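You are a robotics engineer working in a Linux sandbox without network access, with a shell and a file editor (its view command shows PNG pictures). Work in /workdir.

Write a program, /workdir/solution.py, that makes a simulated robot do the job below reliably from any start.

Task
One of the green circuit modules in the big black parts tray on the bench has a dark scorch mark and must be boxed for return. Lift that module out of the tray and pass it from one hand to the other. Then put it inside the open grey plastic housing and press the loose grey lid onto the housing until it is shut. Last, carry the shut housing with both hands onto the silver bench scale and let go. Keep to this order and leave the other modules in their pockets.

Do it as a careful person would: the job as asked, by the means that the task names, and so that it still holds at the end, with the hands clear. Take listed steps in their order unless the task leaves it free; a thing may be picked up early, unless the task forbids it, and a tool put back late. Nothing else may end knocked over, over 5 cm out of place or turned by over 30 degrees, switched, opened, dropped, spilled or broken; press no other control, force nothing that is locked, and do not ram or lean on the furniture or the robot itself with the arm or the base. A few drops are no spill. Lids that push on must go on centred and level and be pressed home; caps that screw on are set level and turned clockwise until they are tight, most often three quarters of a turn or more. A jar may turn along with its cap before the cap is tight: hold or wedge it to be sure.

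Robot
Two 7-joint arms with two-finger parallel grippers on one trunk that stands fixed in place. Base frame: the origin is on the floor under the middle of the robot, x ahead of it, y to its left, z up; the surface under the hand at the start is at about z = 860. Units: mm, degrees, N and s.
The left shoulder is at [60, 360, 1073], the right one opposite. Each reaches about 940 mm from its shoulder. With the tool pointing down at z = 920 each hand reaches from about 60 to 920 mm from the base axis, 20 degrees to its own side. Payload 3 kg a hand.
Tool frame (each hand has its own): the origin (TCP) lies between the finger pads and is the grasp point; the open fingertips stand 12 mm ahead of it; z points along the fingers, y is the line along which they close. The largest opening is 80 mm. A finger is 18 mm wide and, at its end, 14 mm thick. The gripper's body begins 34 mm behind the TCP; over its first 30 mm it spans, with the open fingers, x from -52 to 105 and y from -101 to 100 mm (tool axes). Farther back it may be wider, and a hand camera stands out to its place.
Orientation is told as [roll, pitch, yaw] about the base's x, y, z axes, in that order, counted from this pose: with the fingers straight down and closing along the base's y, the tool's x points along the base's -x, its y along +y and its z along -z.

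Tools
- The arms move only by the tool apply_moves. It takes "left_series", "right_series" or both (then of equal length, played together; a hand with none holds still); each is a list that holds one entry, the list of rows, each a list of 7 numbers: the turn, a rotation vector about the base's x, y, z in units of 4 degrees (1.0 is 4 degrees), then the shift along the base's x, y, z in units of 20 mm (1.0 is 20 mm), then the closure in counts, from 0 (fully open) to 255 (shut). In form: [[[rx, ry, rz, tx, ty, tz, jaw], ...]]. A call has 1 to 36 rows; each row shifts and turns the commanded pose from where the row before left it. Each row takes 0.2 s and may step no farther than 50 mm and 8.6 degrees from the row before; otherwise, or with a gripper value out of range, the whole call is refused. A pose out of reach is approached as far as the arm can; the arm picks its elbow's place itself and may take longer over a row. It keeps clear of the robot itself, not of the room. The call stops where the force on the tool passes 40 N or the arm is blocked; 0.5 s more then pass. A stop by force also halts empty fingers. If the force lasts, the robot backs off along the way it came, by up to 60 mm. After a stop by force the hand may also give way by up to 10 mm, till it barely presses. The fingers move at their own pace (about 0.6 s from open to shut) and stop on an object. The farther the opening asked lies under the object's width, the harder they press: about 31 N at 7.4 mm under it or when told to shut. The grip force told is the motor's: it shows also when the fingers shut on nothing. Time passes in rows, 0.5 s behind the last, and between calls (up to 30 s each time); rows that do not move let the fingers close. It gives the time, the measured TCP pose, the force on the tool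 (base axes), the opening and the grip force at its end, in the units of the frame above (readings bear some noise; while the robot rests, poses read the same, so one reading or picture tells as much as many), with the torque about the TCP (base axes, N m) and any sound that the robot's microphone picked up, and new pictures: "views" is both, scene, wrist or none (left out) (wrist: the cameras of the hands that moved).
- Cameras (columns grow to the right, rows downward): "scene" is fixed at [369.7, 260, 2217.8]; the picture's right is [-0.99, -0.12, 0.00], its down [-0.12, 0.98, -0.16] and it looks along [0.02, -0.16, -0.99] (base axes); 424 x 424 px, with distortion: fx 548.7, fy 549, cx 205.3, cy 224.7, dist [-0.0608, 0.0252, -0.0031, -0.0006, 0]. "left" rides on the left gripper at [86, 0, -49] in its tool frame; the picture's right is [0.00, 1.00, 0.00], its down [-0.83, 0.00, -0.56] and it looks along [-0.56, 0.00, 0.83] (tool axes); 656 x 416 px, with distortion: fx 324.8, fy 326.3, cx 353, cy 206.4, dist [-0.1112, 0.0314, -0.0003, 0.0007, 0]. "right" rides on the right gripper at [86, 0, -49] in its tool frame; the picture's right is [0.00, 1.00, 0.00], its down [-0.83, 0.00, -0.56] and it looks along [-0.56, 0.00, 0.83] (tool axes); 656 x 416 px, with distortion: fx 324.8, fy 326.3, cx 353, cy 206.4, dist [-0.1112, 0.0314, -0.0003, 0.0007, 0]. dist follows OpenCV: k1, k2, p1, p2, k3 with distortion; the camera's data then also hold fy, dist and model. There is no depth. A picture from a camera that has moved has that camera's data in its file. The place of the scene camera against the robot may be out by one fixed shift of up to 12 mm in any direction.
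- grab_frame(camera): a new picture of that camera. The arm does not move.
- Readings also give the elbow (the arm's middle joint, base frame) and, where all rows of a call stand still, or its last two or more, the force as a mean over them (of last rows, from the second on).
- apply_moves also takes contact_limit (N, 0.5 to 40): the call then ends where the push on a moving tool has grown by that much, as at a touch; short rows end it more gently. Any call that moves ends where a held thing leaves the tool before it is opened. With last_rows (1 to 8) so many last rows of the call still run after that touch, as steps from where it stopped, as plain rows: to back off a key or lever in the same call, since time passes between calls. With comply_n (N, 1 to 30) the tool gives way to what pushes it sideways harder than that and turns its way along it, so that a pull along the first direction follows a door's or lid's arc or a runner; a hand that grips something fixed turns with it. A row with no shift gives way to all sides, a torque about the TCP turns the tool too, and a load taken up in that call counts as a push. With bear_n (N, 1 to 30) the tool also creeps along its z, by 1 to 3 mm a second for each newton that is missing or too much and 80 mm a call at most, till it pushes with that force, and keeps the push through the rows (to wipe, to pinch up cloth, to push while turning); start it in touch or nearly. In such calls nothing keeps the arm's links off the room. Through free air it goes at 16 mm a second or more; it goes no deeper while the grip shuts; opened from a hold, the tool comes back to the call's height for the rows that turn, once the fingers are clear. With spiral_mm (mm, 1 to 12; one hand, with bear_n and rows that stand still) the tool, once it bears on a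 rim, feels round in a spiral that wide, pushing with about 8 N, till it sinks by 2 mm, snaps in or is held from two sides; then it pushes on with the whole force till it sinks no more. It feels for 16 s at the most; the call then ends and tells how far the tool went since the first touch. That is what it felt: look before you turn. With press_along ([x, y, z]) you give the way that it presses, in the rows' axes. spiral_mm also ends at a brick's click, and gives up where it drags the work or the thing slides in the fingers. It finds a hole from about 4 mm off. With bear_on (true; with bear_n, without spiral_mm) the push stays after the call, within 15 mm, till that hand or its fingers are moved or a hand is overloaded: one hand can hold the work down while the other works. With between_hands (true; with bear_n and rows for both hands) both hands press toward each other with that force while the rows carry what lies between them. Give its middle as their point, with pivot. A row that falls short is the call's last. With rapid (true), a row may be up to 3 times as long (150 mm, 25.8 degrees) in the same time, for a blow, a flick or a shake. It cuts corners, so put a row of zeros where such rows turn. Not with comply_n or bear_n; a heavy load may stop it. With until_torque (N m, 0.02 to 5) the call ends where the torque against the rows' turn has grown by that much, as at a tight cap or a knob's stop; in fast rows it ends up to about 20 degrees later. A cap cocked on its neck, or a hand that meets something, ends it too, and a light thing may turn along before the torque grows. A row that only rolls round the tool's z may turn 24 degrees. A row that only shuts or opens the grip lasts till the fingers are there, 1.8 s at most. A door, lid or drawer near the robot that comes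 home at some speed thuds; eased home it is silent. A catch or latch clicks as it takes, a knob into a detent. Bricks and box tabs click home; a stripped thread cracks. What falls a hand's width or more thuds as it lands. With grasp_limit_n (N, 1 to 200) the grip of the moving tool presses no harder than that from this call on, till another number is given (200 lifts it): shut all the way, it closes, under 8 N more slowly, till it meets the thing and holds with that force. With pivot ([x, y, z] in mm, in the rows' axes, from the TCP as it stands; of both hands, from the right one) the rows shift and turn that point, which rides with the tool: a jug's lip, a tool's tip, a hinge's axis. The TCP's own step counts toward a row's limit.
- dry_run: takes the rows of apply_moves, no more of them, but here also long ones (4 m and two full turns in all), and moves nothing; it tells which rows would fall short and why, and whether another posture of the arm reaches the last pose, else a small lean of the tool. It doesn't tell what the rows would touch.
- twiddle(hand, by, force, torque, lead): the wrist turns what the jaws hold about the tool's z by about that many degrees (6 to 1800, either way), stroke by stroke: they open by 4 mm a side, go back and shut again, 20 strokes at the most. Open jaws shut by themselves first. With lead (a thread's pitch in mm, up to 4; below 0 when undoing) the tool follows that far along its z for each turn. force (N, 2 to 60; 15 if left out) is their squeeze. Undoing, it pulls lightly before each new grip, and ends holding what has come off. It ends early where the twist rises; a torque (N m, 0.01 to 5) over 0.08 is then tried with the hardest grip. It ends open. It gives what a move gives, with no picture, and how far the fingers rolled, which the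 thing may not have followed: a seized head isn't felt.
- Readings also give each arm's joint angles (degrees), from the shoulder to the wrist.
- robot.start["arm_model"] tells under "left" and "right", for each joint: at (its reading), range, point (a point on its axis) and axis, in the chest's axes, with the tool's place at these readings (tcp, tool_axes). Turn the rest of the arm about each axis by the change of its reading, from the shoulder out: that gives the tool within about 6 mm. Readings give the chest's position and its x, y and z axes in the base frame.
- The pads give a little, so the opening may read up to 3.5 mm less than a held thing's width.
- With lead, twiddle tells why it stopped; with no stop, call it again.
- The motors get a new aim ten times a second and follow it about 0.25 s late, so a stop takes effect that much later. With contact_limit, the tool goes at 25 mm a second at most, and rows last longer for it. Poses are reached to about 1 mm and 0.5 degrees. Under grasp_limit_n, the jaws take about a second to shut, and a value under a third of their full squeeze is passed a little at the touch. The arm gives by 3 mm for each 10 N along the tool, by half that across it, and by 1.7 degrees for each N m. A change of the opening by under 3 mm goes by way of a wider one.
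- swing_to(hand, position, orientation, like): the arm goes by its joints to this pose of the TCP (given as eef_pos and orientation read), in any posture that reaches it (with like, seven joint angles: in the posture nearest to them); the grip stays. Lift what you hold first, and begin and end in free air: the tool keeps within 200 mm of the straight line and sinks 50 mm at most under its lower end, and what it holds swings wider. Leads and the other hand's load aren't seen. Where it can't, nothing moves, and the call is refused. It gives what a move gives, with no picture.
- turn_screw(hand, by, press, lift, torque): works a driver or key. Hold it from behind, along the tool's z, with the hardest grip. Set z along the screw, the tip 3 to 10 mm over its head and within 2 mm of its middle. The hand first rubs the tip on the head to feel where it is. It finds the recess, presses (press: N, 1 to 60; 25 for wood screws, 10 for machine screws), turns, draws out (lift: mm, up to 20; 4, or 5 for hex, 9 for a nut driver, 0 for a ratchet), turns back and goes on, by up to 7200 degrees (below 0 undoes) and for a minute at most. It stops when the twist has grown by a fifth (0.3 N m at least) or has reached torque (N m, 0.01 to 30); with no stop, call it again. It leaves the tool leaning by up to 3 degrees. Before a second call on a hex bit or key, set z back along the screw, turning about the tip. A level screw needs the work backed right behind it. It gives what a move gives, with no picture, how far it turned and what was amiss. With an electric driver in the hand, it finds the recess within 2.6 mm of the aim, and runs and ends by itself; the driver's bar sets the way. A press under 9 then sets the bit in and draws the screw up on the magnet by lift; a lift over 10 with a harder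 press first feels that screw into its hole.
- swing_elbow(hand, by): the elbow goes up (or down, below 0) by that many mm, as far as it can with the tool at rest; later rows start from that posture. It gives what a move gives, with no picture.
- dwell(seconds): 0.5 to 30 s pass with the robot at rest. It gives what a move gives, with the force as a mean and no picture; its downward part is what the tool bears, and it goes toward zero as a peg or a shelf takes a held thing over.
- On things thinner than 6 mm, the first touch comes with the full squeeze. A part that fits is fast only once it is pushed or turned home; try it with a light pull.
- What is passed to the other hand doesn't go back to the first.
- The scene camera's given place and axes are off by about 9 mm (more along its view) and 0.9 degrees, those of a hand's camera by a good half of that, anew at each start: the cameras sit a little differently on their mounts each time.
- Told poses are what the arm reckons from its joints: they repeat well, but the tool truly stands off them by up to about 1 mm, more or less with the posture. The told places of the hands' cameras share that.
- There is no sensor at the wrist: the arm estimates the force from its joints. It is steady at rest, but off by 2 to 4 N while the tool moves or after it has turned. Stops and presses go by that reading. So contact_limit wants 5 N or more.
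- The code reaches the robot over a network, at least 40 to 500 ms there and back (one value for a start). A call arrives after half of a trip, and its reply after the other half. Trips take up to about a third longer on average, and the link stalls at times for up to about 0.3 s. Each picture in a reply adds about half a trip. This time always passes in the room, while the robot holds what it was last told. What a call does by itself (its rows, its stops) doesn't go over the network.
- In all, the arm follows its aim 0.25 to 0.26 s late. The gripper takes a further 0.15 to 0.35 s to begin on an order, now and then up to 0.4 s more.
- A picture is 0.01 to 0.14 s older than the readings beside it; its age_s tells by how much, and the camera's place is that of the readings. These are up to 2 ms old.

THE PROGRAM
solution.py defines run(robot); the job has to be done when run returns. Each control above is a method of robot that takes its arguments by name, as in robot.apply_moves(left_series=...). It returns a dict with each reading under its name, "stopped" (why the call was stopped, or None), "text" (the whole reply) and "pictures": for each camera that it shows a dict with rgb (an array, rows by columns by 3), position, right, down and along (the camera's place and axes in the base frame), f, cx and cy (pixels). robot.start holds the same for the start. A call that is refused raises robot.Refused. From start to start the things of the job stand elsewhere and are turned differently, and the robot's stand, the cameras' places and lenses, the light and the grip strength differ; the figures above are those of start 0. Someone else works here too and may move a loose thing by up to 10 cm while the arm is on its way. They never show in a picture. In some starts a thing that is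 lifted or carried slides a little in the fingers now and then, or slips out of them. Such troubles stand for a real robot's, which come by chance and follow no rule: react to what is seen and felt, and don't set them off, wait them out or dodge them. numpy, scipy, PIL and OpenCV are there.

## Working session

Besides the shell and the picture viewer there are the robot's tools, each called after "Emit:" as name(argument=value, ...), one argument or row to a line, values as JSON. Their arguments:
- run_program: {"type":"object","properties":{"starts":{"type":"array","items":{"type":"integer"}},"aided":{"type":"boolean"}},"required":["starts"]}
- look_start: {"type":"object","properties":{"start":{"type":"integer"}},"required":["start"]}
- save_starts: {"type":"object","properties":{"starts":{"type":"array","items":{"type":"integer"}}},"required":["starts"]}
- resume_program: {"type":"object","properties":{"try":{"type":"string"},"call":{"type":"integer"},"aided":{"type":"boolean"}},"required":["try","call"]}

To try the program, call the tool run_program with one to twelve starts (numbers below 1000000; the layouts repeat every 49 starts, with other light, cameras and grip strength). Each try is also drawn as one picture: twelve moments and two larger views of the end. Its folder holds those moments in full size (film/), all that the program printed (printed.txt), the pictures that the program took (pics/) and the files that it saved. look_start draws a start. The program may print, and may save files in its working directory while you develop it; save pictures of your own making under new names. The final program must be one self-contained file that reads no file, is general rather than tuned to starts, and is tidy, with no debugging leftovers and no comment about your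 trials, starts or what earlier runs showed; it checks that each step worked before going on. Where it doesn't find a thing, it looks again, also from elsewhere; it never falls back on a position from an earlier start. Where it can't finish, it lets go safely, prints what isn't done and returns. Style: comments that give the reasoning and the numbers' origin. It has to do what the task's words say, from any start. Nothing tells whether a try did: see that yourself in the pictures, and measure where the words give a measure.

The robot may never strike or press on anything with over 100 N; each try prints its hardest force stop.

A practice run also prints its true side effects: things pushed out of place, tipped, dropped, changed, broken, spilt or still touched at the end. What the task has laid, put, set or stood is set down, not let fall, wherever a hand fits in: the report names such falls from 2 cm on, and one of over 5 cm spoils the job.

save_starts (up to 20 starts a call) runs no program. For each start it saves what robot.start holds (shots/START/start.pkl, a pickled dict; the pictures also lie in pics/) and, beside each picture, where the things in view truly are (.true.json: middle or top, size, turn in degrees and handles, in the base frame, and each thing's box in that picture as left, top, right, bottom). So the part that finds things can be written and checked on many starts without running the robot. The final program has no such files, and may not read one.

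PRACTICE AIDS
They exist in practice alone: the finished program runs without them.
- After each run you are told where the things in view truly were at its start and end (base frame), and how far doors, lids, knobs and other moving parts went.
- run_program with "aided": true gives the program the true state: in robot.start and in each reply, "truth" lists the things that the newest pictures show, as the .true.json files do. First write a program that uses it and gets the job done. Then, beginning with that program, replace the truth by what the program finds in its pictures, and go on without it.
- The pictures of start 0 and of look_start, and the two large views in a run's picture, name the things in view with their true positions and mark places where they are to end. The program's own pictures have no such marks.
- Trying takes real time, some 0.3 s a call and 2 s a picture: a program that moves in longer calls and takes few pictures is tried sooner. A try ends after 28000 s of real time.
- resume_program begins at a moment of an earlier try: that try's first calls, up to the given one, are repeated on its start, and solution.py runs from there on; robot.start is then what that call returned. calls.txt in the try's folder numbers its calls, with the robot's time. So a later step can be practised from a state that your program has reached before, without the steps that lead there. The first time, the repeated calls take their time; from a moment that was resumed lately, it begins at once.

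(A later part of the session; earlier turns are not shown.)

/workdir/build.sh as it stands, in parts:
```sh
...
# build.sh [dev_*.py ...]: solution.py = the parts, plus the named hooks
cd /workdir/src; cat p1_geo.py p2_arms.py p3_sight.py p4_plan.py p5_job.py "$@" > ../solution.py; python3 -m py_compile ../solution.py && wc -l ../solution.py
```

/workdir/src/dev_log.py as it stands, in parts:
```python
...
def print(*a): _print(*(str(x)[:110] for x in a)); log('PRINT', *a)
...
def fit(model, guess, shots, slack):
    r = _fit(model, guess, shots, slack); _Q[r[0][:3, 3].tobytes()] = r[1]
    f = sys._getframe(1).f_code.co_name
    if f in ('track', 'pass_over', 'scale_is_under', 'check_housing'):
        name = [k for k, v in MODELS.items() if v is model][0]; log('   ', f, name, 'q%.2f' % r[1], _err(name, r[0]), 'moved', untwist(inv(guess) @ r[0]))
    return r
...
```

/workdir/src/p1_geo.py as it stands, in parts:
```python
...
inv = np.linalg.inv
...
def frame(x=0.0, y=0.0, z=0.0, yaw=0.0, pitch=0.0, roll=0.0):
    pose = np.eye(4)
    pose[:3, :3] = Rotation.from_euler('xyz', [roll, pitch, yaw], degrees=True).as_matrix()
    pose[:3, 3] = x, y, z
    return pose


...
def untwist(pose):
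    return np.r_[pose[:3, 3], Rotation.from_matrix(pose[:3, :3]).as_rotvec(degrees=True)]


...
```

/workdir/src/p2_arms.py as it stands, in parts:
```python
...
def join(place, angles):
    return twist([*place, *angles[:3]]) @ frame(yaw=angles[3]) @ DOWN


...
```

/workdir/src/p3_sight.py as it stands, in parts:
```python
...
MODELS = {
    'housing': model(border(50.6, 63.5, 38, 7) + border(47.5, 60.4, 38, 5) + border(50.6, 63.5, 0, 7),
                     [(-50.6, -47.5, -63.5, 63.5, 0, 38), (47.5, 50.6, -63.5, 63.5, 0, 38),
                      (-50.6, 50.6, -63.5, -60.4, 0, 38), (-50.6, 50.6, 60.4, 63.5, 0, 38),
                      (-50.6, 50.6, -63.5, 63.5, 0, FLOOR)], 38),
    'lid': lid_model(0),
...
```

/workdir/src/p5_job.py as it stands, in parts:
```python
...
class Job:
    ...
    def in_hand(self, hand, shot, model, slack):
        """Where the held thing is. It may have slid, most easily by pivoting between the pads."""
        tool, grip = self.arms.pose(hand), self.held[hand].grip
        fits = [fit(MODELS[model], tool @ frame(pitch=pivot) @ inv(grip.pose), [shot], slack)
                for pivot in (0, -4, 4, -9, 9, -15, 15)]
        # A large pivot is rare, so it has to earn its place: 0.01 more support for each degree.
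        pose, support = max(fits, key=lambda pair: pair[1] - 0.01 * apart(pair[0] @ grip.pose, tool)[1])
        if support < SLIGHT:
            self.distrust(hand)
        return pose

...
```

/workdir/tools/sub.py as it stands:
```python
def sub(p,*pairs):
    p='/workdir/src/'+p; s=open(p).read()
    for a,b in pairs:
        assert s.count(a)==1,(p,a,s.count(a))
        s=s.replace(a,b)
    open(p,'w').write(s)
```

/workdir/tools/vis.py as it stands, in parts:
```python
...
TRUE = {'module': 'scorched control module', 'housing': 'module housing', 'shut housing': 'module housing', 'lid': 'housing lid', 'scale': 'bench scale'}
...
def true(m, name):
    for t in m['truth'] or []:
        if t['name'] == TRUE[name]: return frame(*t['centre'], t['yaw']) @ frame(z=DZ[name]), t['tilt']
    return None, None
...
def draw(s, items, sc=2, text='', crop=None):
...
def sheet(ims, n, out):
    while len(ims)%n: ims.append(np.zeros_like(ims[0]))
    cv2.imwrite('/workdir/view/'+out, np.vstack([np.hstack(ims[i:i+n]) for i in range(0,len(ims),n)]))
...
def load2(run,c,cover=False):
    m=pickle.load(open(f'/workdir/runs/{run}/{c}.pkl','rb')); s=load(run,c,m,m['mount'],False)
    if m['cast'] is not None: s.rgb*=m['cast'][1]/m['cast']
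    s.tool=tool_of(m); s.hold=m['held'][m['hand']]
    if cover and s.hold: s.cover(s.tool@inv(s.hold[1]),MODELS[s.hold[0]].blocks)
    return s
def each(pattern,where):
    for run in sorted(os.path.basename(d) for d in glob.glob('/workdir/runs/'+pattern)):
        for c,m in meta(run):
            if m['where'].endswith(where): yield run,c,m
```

```bash
cd /workdir && for s in 24 47; do grep -n -B12 -A3 "missed the housing" runs/017_start$s/log.txt | sed 's/ J\[[^]]*\]//' | cut -c1-170; echo; done; sed -n '/^7[5-9] \|^8[0-9] /,+1p' runs/017_start24/log.txt | sed 's/ J\[[^]]*\]//' | cut -c1-200 | uniq; for s in 24 52 58 4; do grep -E "spot module|track module" runs/017_start$s/log.txt | cut -c1-110; done
```

```text
47-38 PIC right box_module.locate.look_at  
48-    spot housing 1 q0.83 err [-0.4 -0.5  1. ] yaw -0.5 tilt 0.1/0 cpu 0
49-    slide (array([-26.8,   0.5,  -0. ,   0. ,   0. ,   0. ]), 3.5) cpu 1
50-39 t87 box_module.make_room.grasp.jaws 6 l [420, 530, 1112] F[0, 3, -1] w24.4  
51-40 t90 box_module.make_room.grasp.travel.park.move 13 r [419, -501, 1112] F[3, 0, 1] w80.0  
52-41 t93 box_module.make_room.grasp.travel.move 12 l [325, 90, 986] F[1, 2, -1] w24.4  
53-42 PIC left box_module.make_room.grasp  
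54-    track housing q0.85 err [ 0.1 -0.7  0.4] yaw -0.3 tilt 0.9/0 moved [ 0.5 -0.5 -0.6 -0.8  0.1  0.2]
55-43 t95 box_module.make_room.grasp.move 5 l [327, 89, 925] F[0, 2, 0] w24.4  
56-44 t98 box_module.make_room.grasp.feel 12 l [326, 89, 896] F[-1, -1, 0] w24.4  
57-45 t101 box_module.make_room.grasp.shut_on.jaws 6 l [326, 89, 896] F[-1, -2, 0] w0.0  
58-46 t103 box_module.make_room.grasp.shut_on.jaws 6 l [326, 89, 896] F[-1, -1, 0] w24.0  
59:PRINT Setback: the left hand has missed the housing
60-47 t106 back_off 9 l [326, 89, 1003] F[1, -1, 0] w24.0 r [419, -500, 1219] F[2, -2, 0] w80.0 J[-12, -31, -7, 127, -4, 84, -18]  
61-48 t109 box_module.locate.look_at.travel.park.move 11 l [421, 530, 1113] F[0, 0, 0] w24.0  
62-49 t113 box_module.locate.look_at.travel.move 13 r [411, 44, 1019] F[3, -1, 2] w80.0  

54-39 PIC right box_module.locate.look_at  
55-    spot housing 1 q0.84 err [-1.1 -0.6  0.1] yaw -0.3 tilt 0.1/0 cpu 0
56-    slide (array([ -0.,   0.,   0.,   0.,   0., -30.]), 3.5) cpu 1
57-40 t82 box_module.make_room.grasp.jaws 6 l [420, 531, 1113] F[0, -1, -2] w24.4  
58-41 t86 box_module.make_room.grasp.travel.park.move 17 r [419, -502, 1112] F[-1, 2, 1] w80.1  
59-42 t90 box_module.make_room.grasp.travel.move 17 l [358, 206, 986] F[2, -1, -4] w24.4  
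60-43 PIC left box_module.make_room.grasp  
61-    track housing q0.76 err [-0.7 -1.8 -0.4] yaw -0.4 tilt 0.6/0 moved [ 0.3 -1.2 -0.5 -0.2  0.5 -0.1]
62-44 t92 box_module.make_room.grasp.move 5 l [359, 207, 924] F[1, -1, -5] w24.4  
63-45 t95 box_module.make_room.grasp.feel 12 l [360, 207, 896] F[-1, 1, 1] w24.4  
64-46 t97 box_module.make_room.grasp.shut_on.jaws 6 l [360, 207, 896] F[-1, 0, -1] w0.0  
65-47 t100 box_module.make_room.grasp.shut_on.jaws 6 l [360, 207, 896] F[-1, 0, 0] w24.1  
66:PRINT Setback: the left hand has missed the housing
67-48 t103 back_off 9 l [359, 207, 1005] F[-1, 1, -1] w24.1 r [419, -500, 1220] F[0, 0, 1] w80.1 J[-21, -32, 0, 128, 0, 84, -21]  
68-49 t107 box_module.locate.look_at.travel.park.move 16 l [420, 530, 1112] F[-2, 0, 3] w24.1  
69-50 t111 box_module.locate.look_at.travel.move 17 r [378, 229, 1017] F[0, 0, 2] w80.1  

75 t170 box_module.pass_over.move 9 l [468, 102, 1032] F[0, 2, -2] w30.8  
76 t174 box_module.put_module_in.travel.park.move 15 l [420, 530, 1112] F[2, 0, 0] w30.8  
77 t176 box_module.put_module_in.travel.move 11 r [339, 83, 987] F[-2, -1, -1] w73.6  
78 PIC right box_module.put_module_in  | module ([341.0, 118.0, 978.0], -62.0, 15) 
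79 PIC right box_module.put_module_in  
    track housing q0.67 err [ 0.2 -0.5  0.3] yaw -0.2 tilt 0.3/0 moved [ 0.5  0.1 -1.1 -0.1 -0.4  0.1]
80 t179 box_module.put_module_in.move 3 r [343, 83, 957] F[0, 0, -1] w73.6  
81 t184 box_module.put_module_in.feel 21 r [341, 82, 907] F[1, -1, 0] w73.6  
82 PIC right box_module.put_module_in.check_housing  | module ([344.0, 118.0, 907.0], -65.0, 16) 
    check_housing housing q0.64 err [-0.1 -0.3  0.7] yaw -0.1 tilt 0.4/0 moved [-0.2  0.2  0.4  0.  -0.2  0.1]
83 t186 box_module.put_module_in.let_go.jaws 6 r [341, 82, 908] F[1, -1, -1] w80.0  
84 t188 box_module.put_module_in.let_go.move 4 r [341, 82, 952] F[-2, 0, 0] w80.0  
85 t193 box_module.module_is_in.locate.look_at.travel.move 20 r [402, 116, 1004] F[4, 0, -1] w80.0  
86 PIC right box_module.module_is_in.locate.look_at  | module ([340.0, 118.0, 879.0], -62.0, 0) 
87 t194 box_module.module_is_in.locate.look_at.travel.move 2 r [402, 116, 1019] F[4, -1, -1] w80.0  
88 PIC right box_module.module_is_in.locate.look_at  
89 t197 shut_lid.pick.take_up.locate.look_at.travel.move 6 r [405, -130, 1053] F[2, 0, -1] w80.0  
90 PIC right shut_lid.pick.take_up.locate.look_at  
    spot module 1 q0.67 err [-4.4 -0.   7.8] yaw -0.4 tilt 1.7/0 cpu 1
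    spot module 1 q0.66 err [-0.5  0.1  2.2] yaw 0.1 tilt 0.3/0 cpu 0
    track module q0.62 err [-0.4  0.2  1.8] yaw 0.5 tilt 0.7/0 moved [-0.   0.  -0.4 -0.2  0.4  0.4]
    spot module 1 q0.75 err [-0.6 -0.5  0.5] yaw -0.3 tilt 0.1/0 cpu 0
    spot module 1 q0.69 err [-3.3 -2.6  9.9] yaw 0.4 tilt 6.1/0 cpu 1
    spot module 1 q0.64 err [-0.1 -0.3  1.7] yaw -0.3 tilt 0.3/0 cpu 0
    track module q0.61 err [ 0.7 -0.6  0.8] yaw 0.2 tilt 0.5/0 moved [ 0.7 -0.1 -0.9  0.7  0.4  0.5]
    spot module 1 q0.78 err [-0.1  0.4 -0.6] yaw 0.7 tilt 0.3/0 cpu 0
    spot module 1 q0.65 err [-5.8 -1.6 10.9] yaw 1.6 tilt 4.4/0 cpu 18
    spot module 1 q0.67 err [-0.  -0.   1.8] yaw 0.1 tilt 0.0/0 cpu 0
    track module q0.62 err [0.9 0.6 1.3] yaw 0.4 tilt 0.5/0 moved [ 0.8  0.7 -0.5  0.1  0.5  0.3]
    spot module 1 q0.73 err [ 0.2  0.4 -0.2] yaw 0.4 tilt 0.1/0 cpu 0
    spot module 6 q0.60 err [-1.2  1.1  7.7] yaw 0.3 tilt 1.8/0 cpu 21
    spot module 1 q0.66 err [1.2 1.5 3.7] yaw 0.1 tilt 0.2/0 cpu 0
    track module q0.60 err [1.2 1.9 2.6] yaw 0.4 tilt 0.3/0 moved [-0.   0.4 -1.1  0.1  0.3  0.3]
    spot module 1 q0.76 err [-0.2 -0.7  0.3] yaw 0.8 tilt 0.3/0 cpu 0
```

```bash
cd /workdir && grep -h "make_room.grasp.shut_on" runs/01[247]_start*/log.txt | grep -o " w[0-9.]*" | tr -d '\n'; echo; for s in 24 47; do grep -A14 "missed the housing" runs/017_start$s/log.txt | sed 's/ J\[[^]]*\]//' | cut -c1-170 | tail -11; grep -o "housing (\[[^)]*)" runs/017_start$s/log.txt | head -3; done; ls runs/017_start24 | head -3; ls runs/017_start24/film | head -20
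```

```text
 w3.5 w3.7 w3.7 w3.6 w3.6 w w26.6 w3.6 w3.6 w3.6 w3.6 w3.4 w0.0 w24.1 w3.7 w3.5 w0.0 w24.0 w3.6 w0.0 w24.1 w3.7 w3.4
50 PIC right box_module.locate.look_at  | housing ([340.0, 116.0, 879.0], 118.0, 0) 
    spot housing 1 q0.86 err [-0.  -0.6  1.4] yaw -0.4 tilt 0.2/0 cpu 0
51 t114 box_module.locate.look_at.travel.move 2 r [402, 116, 1020] F[2, 0, 0] w80.0  
52 PIC right box_module.locate.look_at  
    spot housing 1 q0.83 err [-0.2 -0.6  1.4] yaw -0.4 tilt 0.2/0 cpu 0
    slide None cpu 0
53 t118 box_module.pick.take_up.locate.hunches.look_at.jaws 6 l [420, 530, 1112] F[-1, 0, 0] w79.6  
54 t122 box_module.pick.take_up.locate.hunches.look_at.travel.park.move 14 r [420, -498, 1113] F[1, -2, 0] w80.0  
55 t125 box_module.pick.take_up.locate.hunches.look_at.travel.move 11 l [616, 121, 1217] F[-1, 1, 0] w79.6  
56 PIC left box_module.pick.take_up.locate.hunches.look_at  
    spot module 1 q0.67 err [-4.4 -0.   7.8] yaw -0.4 tilt 1.7/0 cpu 1
housing ([349.0, 46.0, 879.0], 118.0, 0)
housing ([340.0, 116.0, 879.0], 118.0, 0)
housing ([347.0, 113.0, 879.0], 118.0, 0)
51 PIC right box_module.locate.look_at  | housing ([353.0, 173.0, 879.0], 152.0, 0) 
    spot housing 1 q0.86 err [-1.2 -0.2 -1.1] yaw -0.1 tilt 0.2/0 cpu 0
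52 t114 box_module.locate.look_at.travel.move 2 r [416, 174, 1017] F[1, 0, 0] w80.1  
53 PIC right box_module.locate.look_at  
    spot housing 1 q0.88 err [-0.9 -0.6 -0. ] yaw -0.1 tilt 0.1/0 cpu 0
    slide None cpu 0
54 t116 box_module.pick.take_up.locate.hunches.look_at.jaws 6 l [420, 530, 1112] F[-2, 0, 5] w80.1  
55 t120 box_module.pick.take_up.locate.hunches.look_at.travel.park.move 16 r [419, -499, 1112] F[-1, 2, 0] w80.1  
56 t123 box_module.pick.take_up.locate.hunches.look_at.travel.move 11 l [652, 156, 1216] F[-2, 0, 4] w80.1  
57 PIC left box_module.pick.take_up.locate.hunches.look_at  
    spot module 1 q0.70 err [ 0.9 -0.1  1.5] yaw 0.0 tilt 0.3/0 cpu 1
housing ([314.0, 228.0, 879.0], 153.0, 0)
housing ([353.0, 173.0, 879.0], 152.0, 0)
housing ([361.0, 175.0, 879.0], 152.0, 0)
c003.pkl
c003.png
c005.pkl
00_0s.png
01_20s.png
02_42s.png
03_73s.png
04_93s.png
05_113s.png
06_148s.png
07_176s.png
08_207s.png
09_246s.png
10_293s.png
11_329s.png
```

```bash
cd /workdir && rm -f view/*.png; cat > /tmp/t2.py <<'EOF'
import sys; sys.path.insert(0,'/workdir/tools')
from vis import *
ims=[]
for run,c,m in each('01[47]_*','box_module.put_module_in'):
    if true(m,'module')[0] is None: continue
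    s=load2(run,c); nom=s.tool@inv(s.hold[1])
    n=int(c[1:])
    if os.path.exists(f'/workdir/runs/{run}/c{n-1:03d}.pkl'): continue
    fits=[fit(MODELS['module side'],s.tool@frame(pitch=p)@inv(s.hold[1]),[s],(2, 0.7, 2, 0.4, 3, 0.4)) for p in (0,-4,4,-9,9,-15,15)]
    t=[x for x in m['truth'] if x['name']==TRUE['module']][0]
    print(run,c,'tilt',t['tilt'],' '.join('%+.0f:%.2f'%(untwist(inv(nom)@P)[4],q) for P,q in fits))
    if run=='017_start24':
        ims+= [draw(s,[(MODELS['module side'],fits[0][0],(0,0,255))],1.5),draw(s,[(MODELS['module side'],max(fits,key=lambda f:f[1])[0],(0,0,255))],1.5)]
sheet(ims,1,'a.png')
EOF
OMP_NUM_THREADS=1 python3 /tmp/t2.py
```

```text
014_start0 c077 tilt 15 -0:0.50 +0:0.51 -3:0.24 +6:0.12 -10:0.26 +12:0.21 -14:0.29
014_start1 c063 tilt 15 +1:0.58 +1:0.59 -3:0.28 +7:0.21 -7:0.23 +13:0.15 -15:0.33
014_start1 c085 tilt 16 +1:0.55 +1:0.55 -0:0.53 +8:0.16 -7:0.18 +13:0.17 -12:0.23
014_start18 c077 tilt 15 +1:0.51 +1:0.50 -5:0.19 +6:0.15 -9:0.26 +12:0.11 -13:0.33
014_start20 c077 tilt 16 +1:0.57 +1:0.57 -3:0.31 +6:0.13 -9:0.19 +13:0.10 -14:0.26
014_start20 c099 tilt 15 +0:0.58 +1:0.54 -3:0.31 +6:0.12 -9:0.19 +13:0.09 -15:0.29
014_start21 c078 tilt 15 +0:0.61 +2:0.57 -4:0.31 +7:0.12 -9:0.26 +13:0.11 -17:0.44
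014_start24 c127 tilt 15 -1:0.37 -1:0.41 -1:0.37 +8:0.11 -8:0.30 +13:0.09 -16:0.45
014_start28 c063 tilt 16 +1:0.58 +1:0.58 -1:0.36 +9:0.11 -7:0.24 +14:0.09 -16:0.42
014_start36 c079 tilt 16 -0:0.50 +4:0.16 -0:0.50 +7:0.10 -9:0.26 +13:0.08 -14:0.26
014_start4 c077 tilt 15 +1:0.50 +1:0.50 -6:0.21 +6:0.15 -7:0.25 +13:0.28 -15:0.47
014_start40 c065 tilt 14 +0:0.56 +1:0.60 -5:0.20 +6:0.14 -8:0.33 +13:0.10 -14:0.37
014_start47 c088 tilt 15 +1:0.60 +1:0.60 -3:0.21 +7:0.21 -8:0.20 +13:0.13 -15:0.35
014_start5 c093 tilt 16 +1:0.53 +1:0.53 -6:0.25 +7:0.17 -10:0.22 +13:0.09 -14:0.20
017_start0 c077 tilt 16 -0:0.49 +1:0.47 -3:0.30 +9:0.15 -9:0.25 +12:0.12 -14:0.41
017_start24 c078 tilt 15 -0:0.31 +1:0.39 -3:0.25 +7:0.09 -9:0.31 +13:0.10 -16:0.55
017_start4 c077 tilt 16 +1:0.52 +2:0.50 +0:0.50 +10:0.16 -7:0.26 +14:0.11 -12:0.25
017_start47 c079 tilt 15 +0:0.38 +1:0.39 -3:0.21 +8:0.09 -8:0.23 +14:0.10 -15:0.32
017_start51 c063 tilt 15 +2:0.60 +3:0.61 -6:0.22 +7:0.19 -8:0.19 +13:0.15 -16:0.42
017_start52 c063 tilt 18 -2:0.30 +2:0.12 -4:0.44 +8:0.12 -9:0.21 +12:0.13 -14:0.33
017_start55 c078 tilt 14 -0:0.39 +1:0.31 -5:0.26 +7:0.09 -6:0.31 +11:0.13 -14:0.44
017_start56 c063 tilt 15 +0:0.60 +1:0.60 -3:0.35 +6:0.18 -9:0.25 +12:0.09 -14:0.28
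017_start57 c063 tilt 16 +0:0.55 +0:0.56 -1:0.49 +5:0.18 -9:0.22 +13:0.16 -15:0.35
017_start58 c063 tilt 15 +0:0.46 +1:0.46 -0:0.51 +7:0.12 -9:0.22 +13:0.07 -13:0.19
017_start59 c077 tilt 16 -1:0.49 +0:0.45 -1:0.48 +8:0.07 -10:0.23 +14:0.07 -15:0.29
017_start60 c063 tilt 15 +0:0.56 +0:0.57 -1:0.52 +8:0.11 -7:0.28 +14:0.09 -15:0.34
```

View /workdir/view/a.png

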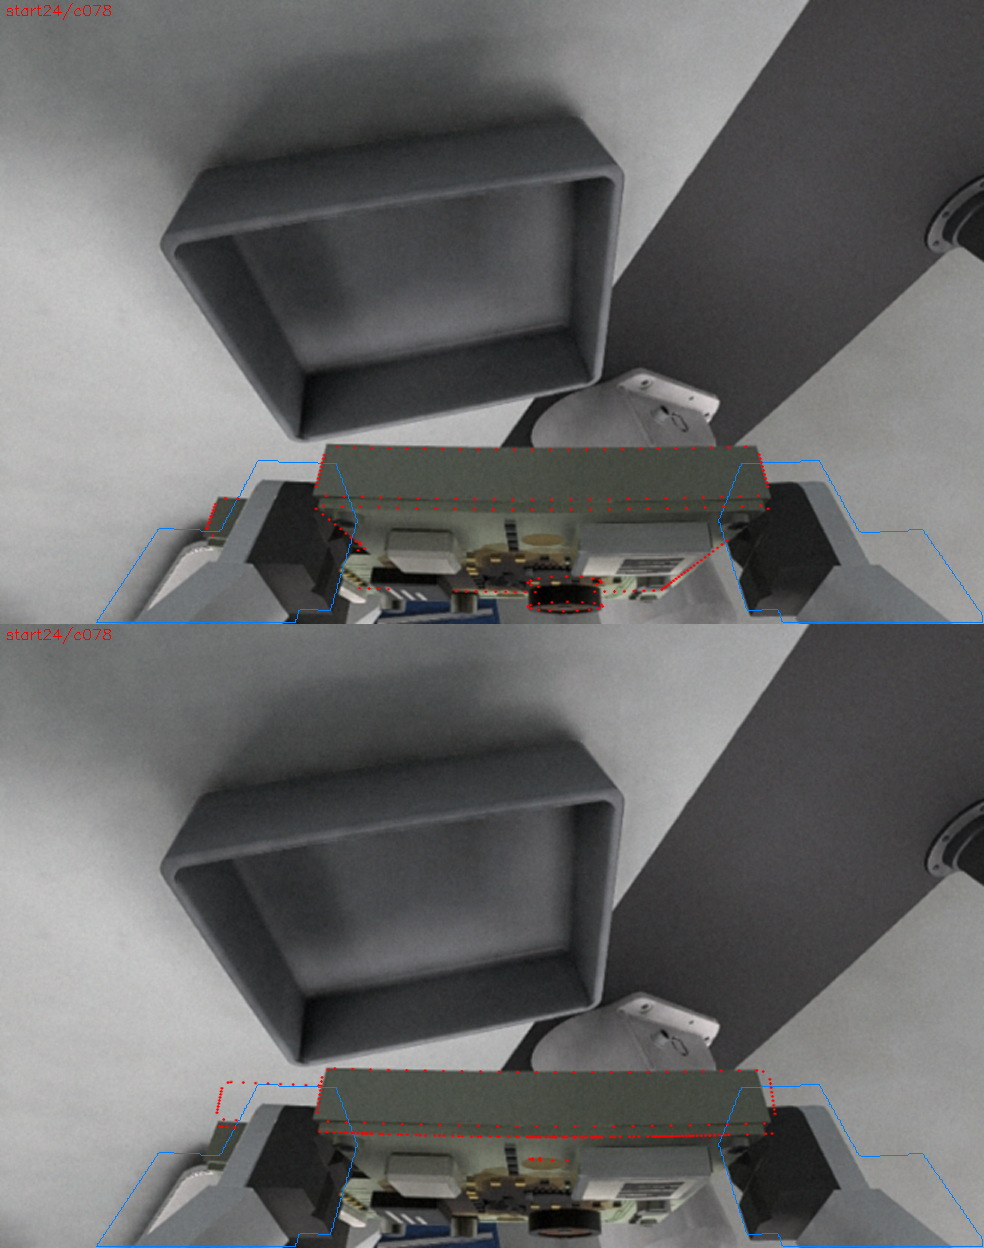

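```bash
cd /workdir && python3 - <<'EOF'
import sys; sys.path.insert(0,'/workdir/tools')
from sub import sub
sub('p5_job.py',("for pivot in (0, -4, 4, -9, 9, -15, 15)]","for pivot in (0, -2, 2, -5, 5, -9, 9)]"))
EOF
./build.sh dev_log.py
```

```text
1563 ../solution.py
```

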